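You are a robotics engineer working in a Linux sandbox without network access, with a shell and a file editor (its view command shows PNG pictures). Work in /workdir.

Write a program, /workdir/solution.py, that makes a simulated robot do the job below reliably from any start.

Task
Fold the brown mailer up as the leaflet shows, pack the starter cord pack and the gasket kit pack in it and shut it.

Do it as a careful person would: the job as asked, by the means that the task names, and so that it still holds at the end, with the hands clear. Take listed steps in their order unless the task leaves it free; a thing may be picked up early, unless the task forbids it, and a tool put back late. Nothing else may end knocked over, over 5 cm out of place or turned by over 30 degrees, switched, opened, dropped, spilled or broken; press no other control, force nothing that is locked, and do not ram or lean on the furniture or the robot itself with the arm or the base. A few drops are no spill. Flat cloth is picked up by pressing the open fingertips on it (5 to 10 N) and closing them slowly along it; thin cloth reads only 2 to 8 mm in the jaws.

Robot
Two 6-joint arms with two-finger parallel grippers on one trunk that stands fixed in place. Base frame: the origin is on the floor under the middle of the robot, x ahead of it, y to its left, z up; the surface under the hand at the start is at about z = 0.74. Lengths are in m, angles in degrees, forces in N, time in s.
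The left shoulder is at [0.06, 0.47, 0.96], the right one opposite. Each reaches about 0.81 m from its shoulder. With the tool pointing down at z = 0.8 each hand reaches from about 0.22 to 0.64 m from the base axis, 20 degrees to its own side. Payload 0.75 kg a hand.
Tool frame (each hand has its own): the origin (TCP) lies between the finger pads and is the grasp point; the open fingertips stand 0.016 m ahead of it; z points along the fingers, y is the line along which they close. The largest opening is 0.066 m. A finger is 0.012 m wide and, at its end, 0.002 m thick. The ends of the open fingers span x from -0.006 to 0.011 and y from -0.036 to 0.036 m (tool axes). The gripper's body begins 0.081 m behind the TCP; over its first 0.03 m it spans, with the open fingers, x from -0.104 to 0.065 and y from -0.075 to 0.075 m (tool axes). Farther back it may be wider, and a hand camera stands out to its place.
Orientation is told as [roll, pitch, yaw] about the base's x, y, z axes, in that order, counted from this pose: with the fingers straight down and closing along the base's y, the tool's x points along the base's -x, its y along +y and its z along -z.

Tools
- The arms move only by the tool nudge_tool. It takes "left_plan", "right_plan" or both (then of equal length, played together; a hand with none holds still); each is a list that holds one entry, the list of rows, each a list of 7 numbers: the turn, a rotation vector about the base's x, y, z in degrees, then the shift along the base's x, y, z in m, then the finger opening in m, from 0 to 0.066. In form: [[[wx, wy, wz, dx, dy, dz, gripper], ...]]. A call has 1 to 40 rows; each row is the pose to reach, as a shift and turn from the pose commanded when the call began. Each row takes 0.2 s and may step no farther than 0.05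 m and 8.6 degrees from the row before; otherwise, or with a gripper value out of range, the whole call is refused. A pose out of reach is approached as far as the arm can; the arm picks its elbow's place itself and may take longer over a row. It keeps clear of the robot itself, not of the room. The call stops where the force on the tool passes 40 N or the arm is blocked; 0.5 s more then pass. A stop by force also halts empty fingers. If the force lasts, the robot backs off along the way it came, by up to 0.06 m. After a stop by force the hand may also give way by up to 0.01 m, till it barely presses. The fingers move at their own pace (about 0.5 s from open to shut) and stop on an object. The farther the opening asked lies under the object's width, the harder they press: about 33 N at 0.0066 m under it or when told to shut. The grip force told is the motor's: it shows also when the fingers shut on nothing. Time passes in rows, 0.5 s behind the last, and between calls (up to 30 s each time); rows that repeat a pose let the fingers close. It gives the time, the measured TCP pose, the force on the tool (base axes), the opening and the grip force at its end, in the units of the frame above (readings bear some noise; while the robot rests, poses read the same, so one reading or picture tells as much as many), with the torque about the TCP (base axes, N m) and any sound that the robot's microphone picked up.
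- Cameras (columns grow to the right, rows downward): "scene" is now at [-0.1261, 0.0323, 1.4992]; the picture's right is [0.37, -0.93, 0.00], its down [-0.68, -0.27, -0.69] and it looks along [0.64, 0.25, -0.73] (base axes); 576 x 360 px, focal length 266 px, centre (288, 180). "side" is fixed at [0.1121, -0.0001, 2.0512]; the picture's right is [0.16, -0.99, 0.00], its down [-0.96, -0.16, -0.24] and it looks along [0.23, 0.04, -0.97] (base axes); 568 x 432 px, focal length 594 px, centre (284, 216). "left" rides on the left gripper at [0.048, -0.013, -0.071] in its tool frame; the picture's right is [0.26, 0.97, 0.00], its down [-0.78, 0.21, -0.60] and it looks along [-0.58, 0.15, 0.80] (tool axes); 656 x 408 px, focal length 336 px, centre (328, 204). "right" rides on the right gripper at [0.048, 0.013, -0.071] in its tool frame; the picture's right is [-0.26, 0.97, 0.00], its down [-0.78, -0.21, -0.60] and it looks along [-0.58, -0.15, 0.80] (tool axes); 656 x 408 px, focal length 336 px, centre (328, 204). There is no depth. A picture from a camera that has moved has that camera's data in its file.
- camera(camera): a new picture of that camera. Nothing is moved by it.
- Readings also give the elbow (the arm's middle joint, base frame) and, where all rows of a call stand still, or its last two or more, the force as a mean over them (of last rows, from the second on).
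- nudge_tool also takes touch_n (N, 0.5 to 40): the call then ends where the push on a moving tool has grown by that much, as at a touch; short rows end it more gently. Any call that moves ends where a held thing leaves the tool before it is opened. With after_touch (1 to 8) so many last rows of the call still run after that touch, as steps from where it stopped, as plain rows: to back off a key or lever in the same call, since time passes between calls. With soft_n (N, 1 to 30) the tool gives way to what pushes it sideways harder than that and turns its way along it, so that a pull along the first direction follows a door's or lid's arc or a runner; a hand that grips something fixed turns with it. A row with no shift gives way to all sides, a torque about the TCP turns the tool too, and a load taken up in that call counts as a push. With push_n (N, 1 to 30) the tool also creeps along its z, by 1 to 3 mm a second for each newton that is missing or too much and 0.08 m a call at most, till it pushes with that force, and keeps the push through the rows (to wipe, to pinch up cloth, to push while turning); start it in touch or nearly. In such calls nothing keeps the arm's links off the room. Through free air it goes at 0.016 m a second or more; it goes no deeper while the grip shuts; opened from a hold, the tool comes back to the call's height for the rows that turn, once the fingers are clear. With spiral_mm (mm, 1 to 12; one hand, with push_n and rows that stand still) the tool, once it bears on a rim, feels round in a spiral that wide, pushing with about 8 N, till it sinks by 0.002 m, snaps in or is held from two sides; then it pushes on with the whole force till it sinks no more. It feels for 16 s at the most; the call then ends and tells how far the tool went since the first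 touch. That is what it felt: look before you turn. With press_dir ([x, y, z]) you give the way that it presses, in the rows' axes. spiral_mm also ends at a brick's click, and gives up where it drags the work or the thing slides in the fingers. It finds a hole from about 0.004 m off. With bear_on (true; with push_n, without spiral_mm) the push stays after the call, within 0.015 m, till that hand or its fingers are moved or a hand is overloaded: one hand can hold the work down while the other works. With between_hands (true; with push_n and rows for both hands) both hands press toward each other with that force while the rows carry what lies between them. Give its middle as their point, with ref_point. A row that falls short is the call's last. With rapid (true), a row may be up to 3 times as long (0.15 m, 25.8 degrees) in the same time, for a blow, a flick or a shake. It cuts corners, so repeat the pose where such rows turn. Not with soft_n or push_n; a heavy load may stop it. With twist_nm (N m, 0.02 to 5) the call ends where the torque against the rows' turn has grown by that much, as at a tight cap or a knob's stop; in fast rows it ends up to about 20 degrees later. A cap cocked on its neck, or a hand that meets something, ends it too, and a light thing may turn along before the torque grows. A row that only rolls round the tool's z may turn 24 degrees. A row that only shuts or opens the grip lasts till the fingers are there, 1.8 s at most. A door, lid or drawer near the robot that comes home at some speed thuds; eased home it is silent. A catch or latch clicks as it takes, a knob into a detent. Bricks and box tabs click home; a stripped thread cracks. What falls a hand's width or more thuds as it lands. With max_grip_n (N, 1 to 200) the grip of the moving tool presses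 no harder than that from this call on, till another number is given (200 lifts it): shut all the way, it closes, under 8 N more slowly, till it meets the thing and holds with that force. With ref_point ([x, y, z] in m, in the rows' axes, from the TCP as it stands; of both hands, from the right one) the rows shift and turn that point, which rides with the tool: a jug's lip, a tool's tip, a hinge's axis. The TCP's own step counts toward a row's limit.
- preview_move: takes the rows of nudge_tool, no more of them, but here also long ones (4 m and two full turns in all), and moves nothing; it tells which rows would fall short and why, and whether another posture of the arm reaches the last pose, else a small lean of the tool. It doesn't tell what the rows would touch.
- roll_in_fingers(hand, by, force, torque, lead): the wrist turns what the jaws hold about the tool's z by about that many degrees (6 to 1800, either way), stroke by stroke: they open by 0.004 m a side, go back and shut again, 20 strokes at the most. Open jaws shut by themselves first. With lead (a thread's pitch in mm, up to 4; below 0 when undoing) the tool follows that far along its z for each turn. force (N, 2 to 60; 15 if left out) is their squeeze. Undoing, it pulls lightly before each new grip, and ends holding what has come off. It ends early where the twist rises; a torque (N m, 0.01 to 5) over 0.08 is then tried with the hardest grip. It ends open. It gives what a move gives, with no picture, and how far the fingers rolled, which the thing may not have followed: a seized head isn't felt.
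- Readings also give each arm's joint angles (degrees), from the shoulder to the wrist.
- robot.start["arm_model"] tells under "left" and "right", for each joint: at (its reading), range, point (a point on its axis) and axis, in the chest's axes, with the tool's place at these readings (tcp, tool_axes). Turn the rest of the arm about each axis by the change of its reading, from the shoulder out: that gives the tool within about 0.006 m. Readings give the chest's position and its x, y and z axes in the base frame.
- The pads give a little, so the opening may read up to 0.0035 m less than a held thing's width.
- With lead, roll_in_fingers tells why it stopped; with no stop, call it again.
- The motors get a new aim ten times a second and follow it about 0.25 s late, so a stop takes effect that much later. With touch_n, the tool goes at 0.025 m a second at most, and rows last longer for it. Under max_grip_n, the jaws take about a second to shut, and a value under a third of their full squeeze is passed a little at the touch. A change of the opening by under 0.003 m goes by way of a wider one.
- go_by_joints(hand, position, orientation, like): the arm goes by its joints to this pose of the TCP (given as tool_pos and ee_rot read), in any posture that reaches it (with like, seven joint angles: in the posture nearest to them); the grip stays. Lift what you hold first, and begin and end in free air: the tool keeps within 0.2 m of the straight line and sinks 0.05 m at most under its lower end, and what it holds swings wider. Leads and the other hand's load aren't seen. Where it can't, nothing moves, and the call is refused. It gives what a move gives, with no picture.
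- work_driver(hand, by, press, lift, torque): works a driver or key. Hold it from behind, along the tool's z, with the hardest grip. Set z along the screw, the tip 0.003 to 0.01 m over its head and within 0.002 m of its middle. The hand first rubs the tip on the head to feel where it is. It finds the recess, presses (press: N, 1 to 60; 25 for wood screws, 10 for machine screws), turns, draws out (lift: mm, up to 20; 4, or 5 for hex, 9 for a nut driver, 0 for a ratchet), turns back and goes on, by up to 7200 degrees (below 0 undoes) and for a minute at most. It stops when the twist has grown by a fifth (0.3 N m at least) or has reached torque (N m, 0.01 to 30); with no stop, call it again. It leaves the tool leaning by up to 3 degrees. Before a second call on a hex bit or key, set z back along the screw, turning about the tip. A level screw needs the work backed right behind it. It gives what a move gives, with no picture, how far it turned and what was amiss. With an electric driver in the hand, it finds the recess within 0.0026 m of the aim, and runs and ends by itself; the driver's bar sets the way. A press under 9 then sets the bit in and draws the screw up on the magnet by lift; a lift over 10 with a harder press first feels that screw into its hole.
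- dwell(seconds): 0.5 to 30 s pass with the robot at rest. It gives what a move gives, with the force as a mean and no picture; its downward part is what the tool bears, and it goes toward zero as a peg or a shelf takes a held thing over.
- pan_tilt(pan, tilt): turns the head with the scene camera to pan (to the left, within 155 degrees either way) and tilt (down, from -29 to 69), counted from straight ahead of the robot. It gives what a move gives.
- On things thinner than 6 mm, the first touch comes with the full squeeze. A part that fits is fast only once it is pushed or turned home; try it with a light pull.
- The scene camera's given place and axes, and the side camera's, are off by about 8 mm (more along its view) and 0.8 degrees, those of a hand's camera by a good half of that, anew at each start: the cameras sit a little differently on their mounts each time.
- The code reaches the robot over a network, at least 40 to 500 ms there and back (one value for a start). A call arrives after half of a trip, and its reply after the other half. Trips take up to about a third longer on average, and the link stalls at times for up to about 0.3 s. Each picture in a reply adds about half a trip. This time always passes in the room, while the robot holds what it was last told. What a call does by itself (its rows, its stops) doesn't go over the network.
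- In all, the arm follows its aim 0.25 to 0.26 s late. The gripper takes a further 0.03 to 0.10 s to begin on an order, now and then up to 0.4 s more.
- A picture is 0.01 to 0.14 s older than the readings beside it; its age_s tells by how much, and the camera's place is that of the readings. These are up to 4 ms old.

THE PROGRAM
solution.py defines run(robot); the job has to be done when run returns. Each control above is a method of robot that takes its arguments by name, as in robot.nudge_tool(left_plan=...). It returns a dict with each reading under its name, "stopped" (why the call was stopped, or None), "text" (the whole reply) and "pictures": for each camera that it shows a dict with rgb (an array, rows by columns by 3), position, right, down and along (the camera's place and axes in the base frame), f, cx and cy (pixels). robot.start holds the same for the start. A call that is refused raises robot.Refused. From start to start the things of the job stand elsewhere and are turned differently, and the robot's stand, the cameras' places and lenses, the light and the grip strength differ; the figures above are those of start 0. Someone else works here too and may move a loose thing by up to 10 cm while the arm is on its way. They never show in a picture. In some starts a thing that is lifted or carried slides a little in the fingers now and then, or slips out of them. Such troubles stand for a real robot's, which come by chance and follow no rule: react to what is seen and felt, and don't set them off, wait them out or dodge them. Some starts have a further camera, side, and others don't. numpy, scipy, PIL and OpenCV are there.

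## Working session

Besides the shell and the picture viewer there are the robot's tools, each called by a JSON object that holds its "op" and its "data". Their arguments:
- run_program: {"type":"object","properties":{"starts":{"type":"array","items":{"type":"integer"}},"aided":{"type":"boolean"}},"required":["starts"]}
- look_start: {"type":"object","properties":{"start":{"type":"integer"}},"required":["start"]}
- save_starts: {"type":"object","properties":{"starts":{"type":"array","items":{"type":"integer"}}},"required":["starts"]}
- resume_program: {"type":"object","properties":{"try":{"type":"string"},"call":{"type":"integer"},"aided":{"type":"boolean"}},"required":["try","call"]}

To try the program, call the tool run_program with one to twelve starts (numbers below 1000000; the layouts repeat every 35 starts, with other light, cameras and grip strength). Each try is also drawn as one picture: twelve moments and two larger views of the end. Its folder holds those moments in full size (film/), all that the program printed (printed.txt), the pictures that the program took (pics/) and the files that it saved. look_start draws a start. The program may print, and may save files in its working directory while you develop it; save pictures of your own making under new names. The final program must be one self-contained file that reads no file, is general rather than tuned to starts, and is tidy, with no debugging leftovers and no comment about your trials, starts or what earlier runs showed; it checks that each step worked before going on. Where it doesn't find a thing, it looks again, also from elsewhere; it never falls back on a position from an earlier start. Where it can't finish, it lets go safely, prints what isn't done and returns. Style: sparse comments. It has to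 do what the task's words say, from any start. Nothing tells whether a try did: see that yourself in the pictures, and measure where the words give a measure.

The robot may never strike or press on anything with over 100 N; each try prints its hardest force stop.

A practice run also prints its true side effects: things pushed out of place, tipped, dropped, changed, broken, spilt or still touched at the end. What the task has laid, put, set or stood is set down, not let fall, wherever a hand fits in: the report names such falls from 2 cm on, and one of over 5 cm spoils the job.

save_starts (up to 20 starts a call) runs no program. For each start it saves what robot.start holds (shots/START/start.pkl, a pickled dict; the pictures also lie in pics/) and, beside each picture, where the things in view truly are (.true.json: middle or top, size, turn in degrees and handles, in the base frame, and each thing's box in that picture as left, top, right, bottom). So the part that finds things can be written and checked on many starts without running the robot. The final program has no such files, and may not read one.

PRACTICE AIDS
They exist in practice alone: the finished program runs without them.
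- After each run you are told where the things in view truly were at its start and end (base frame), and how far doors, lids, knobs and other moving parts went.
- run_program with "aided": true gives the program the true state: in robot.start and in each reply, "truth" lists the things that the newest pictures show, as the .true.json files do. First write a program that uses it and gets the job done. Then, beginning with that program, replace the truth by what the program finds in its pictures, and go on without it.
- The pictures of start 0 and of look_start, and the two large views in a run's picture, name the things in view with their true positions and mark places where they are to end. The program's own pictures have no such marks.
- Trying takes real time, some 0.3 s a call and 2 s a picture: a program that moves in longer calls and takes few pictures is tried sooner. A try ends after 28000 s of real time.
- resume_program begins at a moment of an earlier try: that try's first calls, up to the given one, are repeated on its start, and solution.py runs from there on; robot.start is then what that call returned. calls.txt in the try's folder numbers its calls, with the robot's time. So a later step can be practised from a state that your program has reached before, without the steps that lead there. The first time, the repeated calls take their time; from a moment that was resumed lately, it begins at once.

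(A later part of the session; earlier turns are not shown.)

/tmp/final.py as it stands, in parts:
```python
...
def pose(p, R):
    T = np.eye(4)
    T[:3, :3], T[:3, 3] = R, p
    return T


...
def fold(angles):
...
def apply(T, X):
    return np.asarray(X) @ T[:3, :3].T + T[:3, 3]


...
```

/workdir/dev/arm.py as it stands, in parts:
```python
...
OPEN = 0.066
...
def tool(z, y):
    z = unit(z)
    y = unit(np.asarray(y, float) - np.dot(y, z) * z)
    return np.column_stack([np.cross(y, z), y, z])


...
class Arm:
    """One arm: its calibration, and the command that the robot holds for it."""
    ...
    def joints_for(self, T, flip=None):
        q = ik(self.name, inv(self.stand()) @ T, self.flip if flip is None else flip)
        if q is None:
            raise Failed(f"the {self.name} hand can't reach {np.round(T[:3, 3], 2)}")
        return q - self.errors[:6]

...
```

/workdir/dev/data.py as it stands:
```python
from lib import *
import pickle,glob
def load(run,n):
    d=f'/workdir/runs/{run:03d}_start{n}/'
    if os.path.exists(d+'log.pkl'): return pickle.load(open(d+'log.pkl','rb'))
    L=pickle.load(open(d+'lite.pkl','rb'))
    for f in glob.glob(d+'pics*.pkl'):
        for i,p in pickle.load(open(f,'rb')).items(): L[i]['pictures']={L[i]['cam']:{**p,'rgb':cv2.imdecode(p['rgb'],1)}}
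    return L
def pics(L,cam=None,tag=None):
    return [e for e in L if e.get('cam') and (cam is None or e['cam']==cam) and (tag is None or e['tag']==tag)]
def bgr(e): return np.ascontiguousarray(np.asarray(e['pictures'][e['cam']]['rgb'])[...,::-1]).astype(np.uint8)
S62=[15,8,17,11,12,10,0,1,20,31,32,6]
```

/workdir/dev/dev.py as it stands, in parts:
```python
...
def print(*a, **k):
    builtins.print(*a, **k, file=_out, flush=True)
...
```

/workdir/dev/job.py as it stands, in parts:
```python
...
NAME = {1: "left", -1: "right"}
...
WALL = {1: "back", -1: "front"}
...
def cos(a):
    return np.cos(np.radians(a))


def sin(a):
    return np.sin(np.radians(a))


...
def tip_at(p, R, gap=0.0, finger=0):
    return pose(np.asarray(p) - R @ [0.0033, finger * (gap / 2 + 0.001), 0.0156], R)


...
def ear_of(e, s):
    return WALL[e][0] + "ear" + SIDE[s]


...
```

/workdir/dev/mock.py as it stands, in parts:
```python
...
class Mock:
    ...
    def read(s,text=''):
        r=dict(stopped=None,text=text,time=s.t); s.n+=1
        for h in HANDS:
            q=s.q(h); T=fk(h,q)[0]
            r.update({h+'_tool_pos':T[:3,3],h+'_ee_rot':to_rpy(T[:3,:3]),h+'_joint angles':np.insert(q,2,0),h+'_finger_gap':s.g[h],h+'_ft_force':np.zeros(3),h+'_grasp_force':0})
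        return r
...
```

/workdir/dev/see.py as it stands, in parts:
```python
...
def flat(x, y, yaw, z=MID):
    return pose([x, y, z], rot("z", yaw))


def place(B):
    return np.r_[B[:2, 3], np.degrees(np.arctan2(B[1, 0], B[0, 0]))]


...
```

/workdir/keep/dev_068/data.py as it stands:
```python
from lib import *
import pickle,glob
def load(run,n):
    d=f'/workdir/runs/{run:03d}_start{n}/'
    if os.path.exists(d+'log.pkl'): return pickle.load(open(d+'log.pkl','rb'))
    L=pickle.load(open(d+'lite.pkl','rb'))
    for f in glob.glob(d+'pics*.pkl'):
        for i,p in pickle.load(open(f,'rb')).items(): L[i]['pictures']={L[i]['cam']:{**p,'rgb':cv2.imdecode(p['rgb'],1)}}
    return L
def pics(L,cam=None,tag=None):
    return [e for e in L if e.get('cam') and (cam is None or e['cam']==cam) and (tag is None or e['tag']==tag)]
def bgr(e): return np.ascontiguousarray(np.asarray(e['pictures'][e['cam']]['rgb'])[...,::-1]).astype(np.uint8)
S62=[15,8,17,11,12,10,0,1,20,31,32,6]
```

```bash
cd /workdir/dev; cat > t79.py <<'E'
from data import *
import pickle
exec(open('job.py').read()); exec(open('main.py').read())
np.set_printoptions(suppress=True,linewidth=200,precision=0)
def arms_of(run):
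    L=pickle.load(open(f'/workdir/runs/{run}/lite.pkl','rb'))
    J,A,R,T=pickle.loads(L[-1]['state']); out={}
    for s in NAME: a=Arm(NAME[s]); a.__dict__.update(A[NAME[s]]); a.flip=False; out[s]=a
    return out
def handle(e,s,B,t,bend=None):
    wall,ear=WALL[e],ear_of(e,s)
    R = tool([-e * sin(38), -s * cos(38), 0], [0, 0, e * s])
    bend = np.interp(t, [0, 30, 60, 90, 120, 150], [50, 38, 22, 0, -18, -27]) if bend is None else bend
    return B @ fold({wall: t, ear: bend})[ear] @ pose(np.array([96 * e, 129 * s, 0]) / 1000, R)
arms=arms_of('071_start3516')
print(arms[1].errors[:6],arms[-1].errors[:6])
for X,Y,yaw in [(.35,.019,26),(.35,.019,30),(.338,.02,35),(.35,.019,20),(.37,.0,26),(.35,.05,26),(.35,-0.02,26)]:
    e=1;s=1;B=flat(X,Y,yaw); H=handle(e,s,B,0); arm=arms[s]
    pt=lambda x,y,z: apply(B, np.array([x, y, z - 1.5]) / 1000)
    print(X,Y,yaw)
    for y,z in((170,50),(155,7),(132,6)):
        print('  ',arm.joints_for(tip_at(pt(88*e,y*s,z),H[:3,:3],OPEN,-e*s)))
    goal=np.array([.4,-.01,9]); st=place(B)
    for t in (0,20,40,60,100,152): print('   t',t,arm.joints_for(handle(e,s,flat(*(st+(goal-st)*np.clip((t-20)/120,0,1))),t)))
E
OMP_NUM_THREADS=1 python3 t79.py; grep -n "range" /workdir/start0/*.json | head -0; python3 - <<'E'
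import pickle
s=pickle.load(open('/workdir/shots/0/start.pkl','rb'))
for j in s['arm_model']['left']['joints'] if isinstance(s['arm_model']['left'],dict) and 'joints' in s['arm_model']['left'] else [s['arm_model']['left']]: print(j)
E
```

```text
[-1.  0.  0.  2.  2. -4.] [ 0.  0.  0.  1. -0.  1.]
0.35 0.019 26
   [ 20.  32. 110.  59.  63. 172.]
   [ 21.  40. 106.  62.  60. 169.]
   [ 24.  42. 101.  62.  60. 172.]
   t 0 [ 23.  43. 101.  62.  60. 171.]
   t 20 [ 28.  34. 115.  73.  42. 149.]
   t 40 [ 32.  30. 120.  89.  32. 117.]
   t 60 [ 34.  30. 124. 110.  29.  77.]
   t 100 [ 33.  34. 120. 113.  34.  21.]
   t 152 [ 43.  35. 122. 160.  28. -69.]
0.35 0.019 30
   [ 20.  30. 115.  63.  59. 171.]
   [ 22.  38. 111.  67.  57. 166.]
   [ 24.  40. 107.  67.  57. 169.]
   t 0 [ 24.  41. 107.  67.  56. 169.]
   t 20 [ 29.  32. 119.  79.  39. 146.]
   t 40 [ 33.  29. 123.  96.  29. 114.]
   t 60 [ 35.  29. 126. 117.  28.  73.]
   t 100 [ 33.  33. 121. 117.  33.  19.]
   t 152 [ 43.  35. 122. 160.  28. -69.]
0.338 0.02 35
   [ 22.  25. 125.  71.  54. 166.]
   [ 23.  34. 121.  76.  52. 161.]
   [ 25.  36. 116.  75.  52. 164.]
   t 0 [ 25.  38. 116.  76.  52. 163.]
   t 20 [ 32.  29. 127.  91.  35. 139.]
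   t 40 [ 36.  26. 129. 109.  27. 106.]
   t 60 [ 38.  28. 130. 129.  28.  66.]
   t 100 [ 35.  33. 123. 122.  33.  16.]
   t 152 [ 43.  35. 122. 160.  28. -69.]
0.35 0.019 20
   [ 20.  37. 100.  54.  69. 175.]
   [ 21.  44.  97.  56.  66. 172.]
   [ 24.  46.  93.  56.  66. 175.]
   t 0 [ 23.  47.  92.  56.  65. 174.]
   t 20 [ 27.  37. 107.  64.  47. 152.]
   t 40 [ 30.  32. 115.  79.  35. 122.]
   t 60 [ 32.  32. 120. 100.  31.  82.]
   t 100 [ 32.  35. 118. 108.  34.  24.]
   t 152 [ 43.  35. 122. 160.  28. -69.]
0.37 0.0 26
   [ 21.  35. 103.  59.  64. 176.]
   [ 23.  43.  99.  61.  61. 173.]
   [ 25.  45.  94.  61.  61. 176.]
   t 0 [ 25.  46.  94.  61.  61. 176.]
   t 20 [ 29.  36. 108.  70.  43. 154.]
   t 40 [ 32.  32. 115.  85.  31. 123.]
   t 60 [ 34.  32. 120. 107.  28.  81.]
   t 100 [ 33.  35. 118. 112.  33.  23.]
   t 152 [ 43.  35. 122. 160.  28. -69.]
0.35 0.05 26
   [ 16.  31. 112.  57.  64. 170.]
   [ 17.  39. 108.  60.  61. 166.]
   [ 20.  41. 104.  60.  61. 169.]
   t 0 [ 19.  42. 104.  60.  61. 168.]
   t 20 [ 23.  32. 118.  71.  44. 146.]
   t 40 [ 28.  29. 123.  88.  33. 115.]
   t 60 [ 31.  29. 126. 108.  31.  75.]
   t 100 [ 31.  33. 121. 112.  34.  21.]
   t 152 [ 43.  35. 122. 160.  28. -69.]
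0.35 -0.02 26
   [ 25.  34. 106.  62.  61. 176.]
   [ 26.  42. 102.  64.  58. 172.]
   [ 28.  44.  97.  64.  58. 176.]
   t 0 [ 28.  45.  97.  64.  58. 175.]
   t 20 [ 33.  36. 110.  73.  40. 154.]
   t 40 [ 36.  32. 116.  89.  29. 122.]
   t 60 [ 37.  31. 120. 111.  27.  79.]
   t 100 [ 34.  34. 118. 114.  32.  22.]
   t 152 [ 43.  35. 122. 160.  28. -69.]
{'at': [41.31, 10.32, 0.0, 83.1, -0.02, 87.35, 41.26], 'range': [[-175.0, 175.0], [-104.0, 70.0], [0.0, 0.0], [2.0, 178.0], [-175.0, 175.0], [-105.0, 126.0], [-175.0, 175.0]], 'point': [[0.06, 0.47, -0.048], [0.06, 0.47, 0.0], [0.06, 0.47, 0.0], [0.1444, 0.3958, 0.2845], [0.2944, 0.2641, 0.2725], [0.3693, 0.1982, 0.2666], [0.3683, 0.1991, 0.1618]], 'axis': [[0.0, 0.0, -1.0], [0.6601, 0.7512, 0.0], [0.0, 0.0, 0.0], [0.6601, 0.7512, 0.0], [-0.7498, 0.6589, 0.0597], [0.6601, 0.7512, 0.0004], [0.0098, -0.0091, 0.9999]], 'slides': [False, False, False, False, False, False, False], 'tcp': [0.3675, 0.2, 0.0668], 'tool_axes': [[-1.0, 0.0, 0.009], [0.0001, 1.0, 0.0091], [-0.009, 0.0091, -0.9999]]}grep: /workdir/start0/*.json: No such file or directory
```

```bash
cd /workdir/runs; sed -n '/6 roll the left/,/8 pack the/p' 071_start3518/out.txt | cut -c1-190; for r in 3528 3537; do echo; grep -B8 -A8 "stayed flat" 071_start$r/out.txt | cut -c1-190; done
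```

```text
== #313 6 roll the left side t=699
#316 pushed l tip (-0,223,-0) push (-1,-6,-2) F13 g66 box(-0,-1,0)  
#317 lifted l tip (-2,194,48) push (-0,-0,0) F6 g66 box(1,-2,-1)  
#321 OBS side:<lambda> (391,-1,-1) 0.79 outerL=-1 topL=-5 innerL=7 
Trying again: the side stayed flat
#328 OBS review:until (391,-1,-0) 0.85 outerL=0 topL=-6 innerL=6 
#331 pushed l tip (-0,224,-1) push (-1,-6,-2) F15 g66 box(0,-1,-1)  
#332 lifted l tip (-3,194,49) push (0,-1,-2) F6 g66 box(0,-2,-1)  
#336 OBS side:<lambda> (391,-2,-1) 0.79 outerL=-1 topL=-5 innerL=7 
Trying again: the side stayed flat
#343 OBS review:until (391,-1,-1) 0.86 outerL=0 topL=-6 innerL=6 
#346 pushed l tip (-2,224,-1) push (-0,-6,-2) F17 g66 box(0,-1,-0)  
#347 lifted l tip (-4,194,47) push (-0,0,1) F7 g66 box(0,-1,-0)  
#351 OBS side:<lambda> (391,-2,-1) 0.80 outerL=-0 topL=-0 innerL=-0 
Trying again: the side stayed flat
#358 OBS review:until (392,-2,-1) 0.86 outerL=1 topL=-1 innerL=-1 
#361 pushed l tip (-1,223,-2) push (-1,-5,-0) F17 g66 box(-0,-1,-0)  
#362 lifted l tip (0,200,49) push (-1,-5,-4) F8 g66 box(1,-2,-0) innerL=41 topL=12 
#366 OBS side:<lambda> (392,-3,-2) 0.83 outerL=-1 topL=2 innerL=14 
#369 through l tip (-11,64,111) push (0,-1,-1) F12 g0 box(-0,1,1) bearL=89 innerL=31 outerL=89 topL=9 
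#370 through l tip (-13,191,91) push (0,1,0) F11 g0 box(-0,1,1) innerL=18 outerL=42 topL=1 
#375 OBS review:side (392,-2,-1) 0.86 outerL=41 topL=4 innerL=17 
#378 through l tip (-12,78,73) push (3,-6,-14) F10 g0 box(-0,-0,0) innerL=41 outerL=88 topL=42 
#379 through l tip (-13,157,77) push (1,-0,-1) F11 g0 box(-0,-0,0) innerL=20 outerL=47 topL=20 
#384 OBS review:side (392,-2,-1) 0.87 outerL=47 topL=23 innerL=18 
#387 through l tip (-11,54,101) push (0,-1,-2) F10 g66 box(-1,-0,0) innerL=24 outerL=90 topL=26 
#388 STOP stopped in row 19 (left hand): the held thing left the tool; the commanded pose is now the measured one
#388 REFUSED go_by_joints it found no way there; nothing moved
#388 REFUSED go_by_joints it found no way there; nothing moved
#388 down l tip (-4,97,21) push (0,0,0) F10 g30 box(0,-1,-1) innerL=61 topL=98 
#388 REFUSED go_by_joints it found no way there; nothing moved
#389 squeezed l tip (-10,94,21) push (1,-0,-1) F11 g8 box(-4,-1,1) innerL=108 topL=72 
#392 pushed l tip (-7,91,17) push (3,-2,-10) F14 g9 box(-3,-4,0) innerL=100 topL=81 clickclick
#394 off l tip (-31,109,95) push (-1,-0,2) F11 g35 box(-3,-4,0)  
#399 OBS review:until (389,-6,-1) 0.85 outerL=89 topL=80 innerL=99 
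== #399 7 roll the right side t=889
#408 OBS confirm:hold (390,-6,-1) 0.81  outerL 
#413 OBS hold_inside:side (389,-5,-1) 0.83  
#416 pushed r tip (-1,-223,-1) push (-1,5,-2) F18 g66 box(-1,1,-0)  
#417 lifted r tip (-0,-200,48) push (-1,4,-2) F9 g66 box(0,2,1) innerR=36 topR=16 
#421 OBS side:<lambda> (390,-3,-1) 0.81 outerR=-1 topR=1 innerR=13 
#424 through r tip (-12,-64,110) push (0,2,-1) F13 g0 box(-2,-1,1) innerR=27 outerR=89 topR=11 
#425 through r tip (-13,-192,89) push (-1,-1,3) F13 g0 box(-2,-1,1) innerR=16 outerR=43 topR=4 
#430 OBS review:side (389,-3,-1) 0.84 outerR=42 topR=4 innerR=17 
#433 through r tip (-12,-77,71) push (2,4,-12) F12 g0 box(-1,-1,1) innerR=32 outerR=88 topR=55 
#434 through r tip (-13,-156,75) push (-0,-2,3) F13 g0 box(-1,-1,1) innerR=16 outerR=47 topR=27 
#439 OBS review:side (389,-3,-1) 0.84 outerR=47 topR=24 innerR=19 
#442 through r tip (-11,-52,99) push (0,1,-1) F12 g66 box(-0,0,1) innerR=20 outerR=88 topR=36 
#443 down r tip (-4,-97,25) push (2,6,-16) F36 g27 box(2,2,1) innerR=64 topR=97 
#444 squeezed r tip (-9,-93,26) push (-1,0,-1) F11 g8 box(-0,0,-1) innerR=112 outerR=90 topR=68 
#446 pushed r tip (-8,-94,19) push (2,2,-8) F11 g9 box(-0,0,-1) innerR=100 topR=80 clickclick
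#448 off r tip (-33,-109,102) push (0,1,-0) F7 g35 box(-0,0,-1)  
#453 OBS review:until (389,-1,-2) 0.78 outerR=89 topR=80 innerR=99 outerR 
== #453 8 pack the starter cord t=1014

#340 OBS review:until (391,-4,1) 0.81 outerL=89 topL=79 innerL=99 
   pack 1 (498,512,-26) ERR(493,504,-25)
== #340 7 roll the right side t=725
#348 OBS confirm:hold (391,-3,0) 0.84  outerL 
#353 OBS hold_inside:side (390,-1,-0) 0.86  
#356 pushed r tip (-0,-222,-1) push (-1,5,-1) F15 g66 box(-0,1,1)  
#357 lifted r tip (-3,-193,46) push (-0,0,1) F7 g66 box(-0,3,1) innerR=2 
#361 OBS side:<lambda> (389,2,1) 0.83 outerR=-1 topR=-4 innerR=8 
Trying again: the side stayed flat
#368 OBS review:until (390,2,1) 0.88 outerR=0 topR=-5 innerR=7 
#371 pushed r tip (-1,-223,-2) push (-1,5,-1) F13 g66 box(-0,-0,-0)  
#372 lifted r tip (-1,-197,46) push (-1,2,0) F6 g66 box(-0,1,1) innerR=40 topR=15 
#376 OBS side:<lambda> (390,4,2) 0.84 outerR=0 topR=2 innerR=14 
#379 through r tip (-11,-65,111) push (1,2,-2) F9 g0 box(-1,-1,-0) innerR=28 outerR=89 topR=10 
#380 through r tip (-12,-192,91) push (0,0,1) F11 g0 box(-1,-1,-0) innerR=17 outerR=42 topR=3 
#385 OBS review:side (390,4,1) 0.86 outerR=42 topR=4 innerR=17 
#388 through r tip (-12,-78,72) push (3,6,-14) F12 g0 box(0,-1,0) innerR=37 outerR=88 topR=46 

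#290 gripped l tip (39,89,50) push (-1,1,0) F13 g3 box(1,-2,-0) bearL=88 
#291 pulled l tip (25,90,43) push (-1,-0,-2) F8 g3 box(1,-1,-0) back=92 
#293 off l tip (-9,99,75) push (-2,1,3) F13 g30 box(1,-1,-0) back=86 
#298 OBS review:until (389,-1,1) 0.89 back=86 
== #298 6 roll the left side t=710
#301 pushed l tip (-0,223,-1) push (-1,-6,-2) F16 g66 box(1,-2,-1)  
#302 lifted l tip (-2,192,48) push (-0,0,-0) F6 g66 box(1,-2,-1)  
#306 OBS side:<lambda> (388,-3,0) 0.85 outerL=-2 topL=-4 innerL=8  ERR:innerL=-0
Trying again: the side stayed flat
#313 OBS review:until (389,-2,1) 0.88 outerL=0 topL=-6 innerL=5 
#316 pushed l tip (-1,223,-1) push (-0,-6,-2) F16 g66 box(1,-2,-0)  
#317 lifted l tip (1,198,50) push (-1,-4,-4) F10 g66 box(1,-2,-1) innerL=41 topL=13 
#321 OBS side:<lambda> (390,-4,-0) 0.85 outerL=-1 topL=2 innerL=14 
#324 through l tip (-12,63,112) push (1,-2,-2) F13 g0 box(1,-0,-0) innerL=31 outerL=88 topL=8 
#325 through l tip (-12,192,90) push (-1,1,2) F13 g0 box(1,-0,-0) innerL=18 outerL=42 topL=1 
#330 OBS review:side (390,-4,0) 0.87 outerL=42 topL=4 innerL=17 
#333 through l tip (-13,78,71) push (3,-5,-13) F12 g0 box(1,-0,-1) bearL=90 innerL=40 outerL=87 topL=51 
```

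```bash
cd /workdir/runs; ls 071_start3516; for r in 06[6-9] 07; do :; done; grep -h "stayed flat" 06[6-9]_*/out.txt 07*/out.txt | sort | uniq -c; grep -h " lifted " 06[6-9]_*/out.txt 07*/out.txt | grep -c "ear"; grep -H "   pack " 068*/out.txt 071*/out.txt | awk -F: '{print $1}' | uniq -c; df -h /workdir | tail -1; du -sh /workdir/runs
```

```text
calls.txt
film
film.png
lite.pkl
out.txt
pics
pics0.pkl
pics1.pkl
printed.txt
solution.py
      8 Trying again: the side stayed flat
56
      2 068_start3516/out.txt
      2 068_start3518/out.txt
      2 068_start3519/out.txt
     11 068_start3521/out.txt
      2 068_start3522/out.txt
      2 068_start3524/out.txt
      2 068_start3525/out.txt
      2 068_start3526/out.txt
      2 068_start3527/out.txt
      1 068_start3528/out.txt
      2 068_start3529/out.txt
      2 071_start3516/out.txt
      2 071_start3518/out.txt
      4 071_start3521/out.txt
      2 071_start3522/out.txt
      2 071_start3523/out.txt
     11 071_start3528/out.txt
      2 071_start3535/out.txt
      2 071_start3536/out.txt
      8 071_start3537/out.txt
     10 071_start3539/out.txt
/dev/vda        252G  5.5G   76G   7% /
3.9G	/workdir/runs
```

```bash
cd /workdir/dev; cat > t80.py <<'E'
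exec(open('t79.py').read().split("arms=arms_of")[0])
import glob,os
E=[]
for d in sorted(glob.glob('/workdir/runs/06[678]_*')+glob.glob('/workdir/runs/071_*')):
    try: a=arms_of(os.path.basename(d))
    except Exception as e: continue
    E+=[a[1].errors[:6],a[-1].errors[:6]]
E=np.array(E); np.set_printoptions(precision=1); print(len(E),E.std(0),E.min(0),E.max(0))
arm=Arm('left'); e=s=1
for head in (30,38,46):
  for bend in (42,50,58):
    o=[]
    for X,Y,yaw in [(.35,.019,26),(.338,.02,35)]:
        B=flat(X,Y,yaw); R = tool([-e * sin(head), -s * cos(head), 0], [0, 0, e * s])
        H=B @ fold({'back': 0, 'bearL': bend})['bearL'] @ pose(np.array([96 * e, 129 * s, 0]) / 1000, R)
        o.append(arm.joints_for(H))
    print(head,bend,*o)
E
OMP_NUM_THREADS=1 python3 t80.py; grep -h -A1 "^#.* off . tip.*front=" /workdir/runs/071*/out.txt | cut -c1-130
```

```text
64 [0.9 0.3 0.3 2.5 1.4 1.9] [-2.7 -0.8 -0.8 -4.7 -3.2 -4.5] [ 1.8  0.9  1.1 10.   3.6  5.4]
30 42 [ 21.7  41.  110.6  79.2  54.8 149.3] [ 24.4  36.3 124.3  96.8  49.7 138.2]
30 50 [ 23.8  39.2 107.5  69.3  52.4 164.2] [ 26.2  33.8 121.1  85.4  45.1 155.2]
30 58 [ 25.9  38.6 103.2  58.6  52.4 179.7] [ 28.   32.8 116.7  71.7  43.5 174. ]
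38 42 [ 20.4  44.9 104.   72.2  63.2 154.3] [ 22.1  39.8 118.8  86.8  56.7 144.4]
38 50 [ 22.3  43.4 101.2  64.7  61.7 167.4] [ 23.8  37.7 115.9  78.1  53.7 159.4]
38 58 [  24.2   43.    97.2   56.8   62.2 -179.3] [ 25.5  36.7 111.9  68.3  53.  175.1]
46 42 [ 19.7  49.4  96.9  67.1  71.8 158.3] [ 20.6  43.7 112.7  79.2  64.3 149.3]
46 50 [ 21.3  48.1  94.3  61.5  71.1 169.9] [ 22.1  42.  110.1  72.7  62.4 162.5]
46 58 [  23.    47.8   90.7   55.7   71.8 -178.3] [ 23.6  41.2 106.6  65.7  62.2 175.9]
#159 off r tip (-46,-170,69) push (-0,-1,2) F6 g40 box(13,-14,-7) fearR=-3 front=86 
#165 OBS review:until (349,23,28) 0.94 front=87 fearR=-3 
--
#159 off r tip (-43,-166,68) push (-1,-1,3) F6 g40 box(14,-6,-5) fearR=-4 front=86 
#165 OBS review:until (344,23,30) 0.95 front=87 fearR=-4 
--
#297 off l tip (-24,99,87) push (0,0,1) F7 g30 box(0,-0,0) front=86 
#302 OBS review:until (390,-0,-0) 0.83 front=87 
--
#162 off l tip (-46,170,69) push (-0,1,2) F7 g40 box(7,10,4) fearL=-4 front=86 
#168 OBS review:until (344,-24,-31) 0.94 front=87 fearL=-4 
--
#300 off l tip (-24,98,88) push (0,0,1) F6 g30 box(1,-0,-1) fearL=88 front=87 
#305 OBS review:until (390,-0,0) 0.84 front=87 
--
#161 off l tip (-45,169,71) push (-1,0,1) F6 g40 box(6,11,5) back=0 front=86 
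#167 OBS review:until (355,-24,-25) 0.94 front=86 fearL=-2 
--
#315 off l tip (-24,98,86) push (-1,2,3) F6 g30 box(0,-0,-1) front=86 
#320 OBS review:until (391,-2,0) 0.87 front=87 
--
#145 off l tip (-49,150,71) push (-0,0,1) F6 g40 box(4,-9,5) fearL=-4 front=86 
#151 OBS review:until (345,-23,-31) 0.91 front=87 fearL=-3 
--
#283 off l tip (-23,99,88) push (-0,0,1) F6 g30 box(-1,-1,-1) front=87 
#288 OBS review:until (391,-0,0) 0.87 front=88 
--
#144 off l tip (-49,162,70) push (-0,0,1) F6 g40 box(6,1,4) fearL=-4 front=87 
#150 OBS review:until (342,-24,-31) 0.89 front=86 fearL=-3 
--
#270 off l tip (-22,162,61) push (-0,1,0) F12 g0 box(-1,-1,-1) fearL=90 front=79 
#276 OBS review:until (389,-2,0) 0.86 front=80 fearL=89 
--
#282 off l tip (-22,97,89) push (-1,1,1) F8 g30 box(-1,-0,-1) front=87 
#287 OBS review:until (388,-2,0) 0.86 front=88 
--
#173 off l tip (-42,172,68) push (-1,1,3) F6 g40 box(10,15,5) fearL=-2 front=86 
#179 OBS review:until (350,-23,-27) 0.86 front=86 fearL=-1 
--
#311 off l tip (-25,99,84) push (-1,2,5) F7 g30 box(1,-0,0) front=86 
#316 OBS review:until (392,-4,1) 0.88 front=86 
--
#160 off l tip (-44,177,70) push (0,0,1) F7 g40 box(15,20,7) fearL=-2 front=86 
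#166 OBS review:until (351,-24,-27) 0.90 front=86 fearL=-2 
--
#298 off l tip (-23,97,87) push (-1,2,3) F12 g30 box(-0,-0,0) front=86 
#303 OBS review:until (391,-3,1) 0.78 front=87 
--
#144 off l tip (-45,162,68) push (-2,1,3) F7 g40 box(5,1,3) fearL=-4 front=87 
#150 OBS review:until (343,-23,-31) 0.93 front=87 fearL=-3 
--
#282 off l tip (-25,98,84) push (-1,3,5) F9 g30 box(1,-0,-0) front=87 
#287 OBS review:until (388,-1,1) 0.88 front=88 
--
#161 off r tip (-44,-168,70) push (1,0,1) F6 g40 box(12,-7,-4) fearR=-4 front=86 
#167 OBS review:until (346,24,30) 0.92 front=87 fearR=-3 
--
#299 off l tip (-23,100,87) push (-0,0,2) F6 g31 box(-1,1,0) front=87 
#304 OBS review:until (389,0,-0) 0.85 front=87 
```

```bash
cd /workdir/runs; for r in 3521 3528 3537 3539; do echo "-- $r"; grep -B1 "   pack " 071_start$r/out.txt | grep -v '^--' | cut -c1-110; done; grep -A12 "STOP stopped in row 6" 071_start3535/out.txt | cut -c1-170;  grep -B8 "STOP stopped in row 6" 071_start3535/out.txt | cut -c1-170
```

```text
-- 3521
#74 OBS search:find_packs (318,-22,-1) 0.95  
   pack 1 (470,271,-50) 
#78 OBS search:find_packs (318,-22,-1) 0.95  
   pack -1 (499,-218,37) 
#418 OBS search:ready (390,2,0) 0.80  outerL outerR 
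   pack 1 False 
   pack 1 False 
-- 3528
#74 OBS search:find_packs (330,70,-0) 0.91  
   pack 1 (493,509,-23) 
#78 OBS search:find_packs (330,70,-0) 0.93  
   pack -1 (539,-234,-61) 
#263 OBS review:until (390,-2,0) 0.87 back=77 bearL=91 
   pack 1 (498,512,-26) ERR(493,504,-25)
#276 OBS review:until (389,-2,0) 0.86 front=80 fearL=89 
   pack 1 (498,512,-26) ERR(493,504,-25)
#287 OBS review:until (388,-2,0) 0.86 front=88 
   pack 1 (498,512,-25) ERR(493,504,-25)
#298 OBS review:until (388,-2,0) 0.88 back=87 
   pack 1 (498,512,-26) ERR(493,504,-25)
#340 OBS review:until (391,-4,1) 0.81 outerL=89 topL=79 innerL=99 
   pack 1 (498,512,-26) ERR(493,504,-25)
#415 OBS search:ready (389,2,0) 0.82  
   pack 1 False 
   pack 1 False 
#423 OBS search:ready (389,2,0) 0.82  
   pack 1 False 
   pack 1 False 
-- 3537
#74 OBS search:find_packs (341,38,-1) 0.96  
   pack 1 (521,382,27) 
#78 OBS search:find_packs (341,38,-1) 0.96  
   pack -1 (538,-228,-6) 
#185 OBS review:until (374,1,5) 0.90 back=86 bearR=3 
   pack -1 (532,-299,180) ERR(523,-297,-180)
#224 OBS review:until (391,1,0) 0.83 back=79 bearR=90 
   pack -1 (533,-299,180) ERR(523,-297,-180)
#237 OBS review:until (390,1,0) 0.87 front=81 fearR=88 
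   pack -1 (532,-299,180) ERR(523,-297,-180)
#410 OBS review:until (389,1,-0) 0.80 outerR=89 topR=80 innerR=99 
   pack -1 (532,-299,-180) ERR(523,-297,-180)
#440 OBS review:until (387,5,-1) 0.82  
   pack -1 (533,-299,180) ERR(523,-297,-180)
#444 OBS search:ready (387,4,-1) 0.82  
   pack -1 (532,-299,180) ERR(523,-297,-180)
-- 3539
#73 OBS search:find_packs (306,-23,2) 0.93  
   pack 1 (368,354,-8) 
#77 OBS search:find_packs (305,-23,2) 0.88  
   pack -1 (496,-247,27) 
#241 OBS review:until (393,3,-0) 0.82 back=77 bearR=97 
   pack 1 (375,404,-179) ERR(366,403,1)
#254 OBS review:until (393,3,-0) 0.81 front=81 fearR=88 
   pack 1 (376,405,180) ERR(366,403,1)
#280 OBS review:until (391,-0,-0) 0.84 back=77 bearL=96 
   pack 1 (376,406,-180) ERR(366,403,1)
#293 OBS review:until (390,-0,-0) 0.87 front=80 fearL=89 
   pack 1 (376,406,180) ERR(366,403,1)
#304 OBS review:until (389,0,-0) 0.85 front=87 
   pack 1 (376,406,-180) ERR(366,403,1)
#315 OBS review:until (389,0,-0) 0.82 back=87  ERR:bearL=87
   pack 1 (376,406,-180) ERR(366,403,1)
#357 OBS review:until (390,-3,1) 0.80 outerL=89 topL=80 innerL=99 
   pack 1 (375,406,-180) ERR(366,403,1)
#412 OBS review:until (390,7,-1) 0.73 outerR=86 topR=79 innerR=99  ERR(1.9,3.3,-1.5)
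   pack 1 (376,406,180) ERR(366,403,1)
#152 STOP stopped in row 6 (right hand): the force on the tool passed its limit at 40 N (the readings are from after the
Trying again: the left hand was stopped
#161 OBS review:until (335,-30,-32) 0.91 front=2 fearL=29 
#164 gripped l tip (-89,106,22) push (2,-1,-3) F7 g2 box(-0,-1,0) fearL=49 front=2 
#169 front l tip (-28,124,34) push (-0,-1,-4) F21 g3 box(4,9,-1) t2 back=2 fearL=-23 fearR=-7 front=142 
#171 return l tip (-49,127,32) push (0,0,1) F16 g2 box(10,15,5) t2 back=0 bearL=2 fearL=-4 fearR=-5 front=108 outerL=2 
#173 off l tip (-42,172,68) push (-1,1,3) F6 g40 box(10,15,5) fearL=-2 front=86 
#179 OBS review:until (350,-23,-27) 0.86 front=86 fearL=-1 
== #179 3 raise the back wall t=316
#184 OBS confirm:hold (351,-23,-27) 0.92  
#189 OBS wall:action (350,-23,-27) 0.92  
#192 pushed r tip (82,-138,-1) push (-1,5,0) F11 g66 box(0,3,1) outerL=0 
#193 lifted r tip (84,-115,40) push (-1,2,-3) F20 g66 box(1,6,2) bearR=52 
#113 OBS review:until (336,-7,-1) 0.87  
#119 OBS confirm:drag (337,-6,-1) 0.89  
#131 OBS review:until (338,-25,-33) 0.90  
#136 OBS confirm:hold (339,-26,-33) 0.84  bearR 
#141 OBS wall:action (339,-26,-33) 0.86  
#144 pushed l tip (-84,140,-1) push (0,-7,-3) F21 g66 box(0,-2,1)  
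#145 lifted l tip (-84,119,41) push (1,-5,-6) F8 g66 box(0,-2,1) fearL=53 
#149 OBS wall:action (338,-27,-32) 0.88 fearL=22 
#152 STOP stopped in row 6 (right hand): the force on the tool passed its limit at 40 N (the readings are from after the
```

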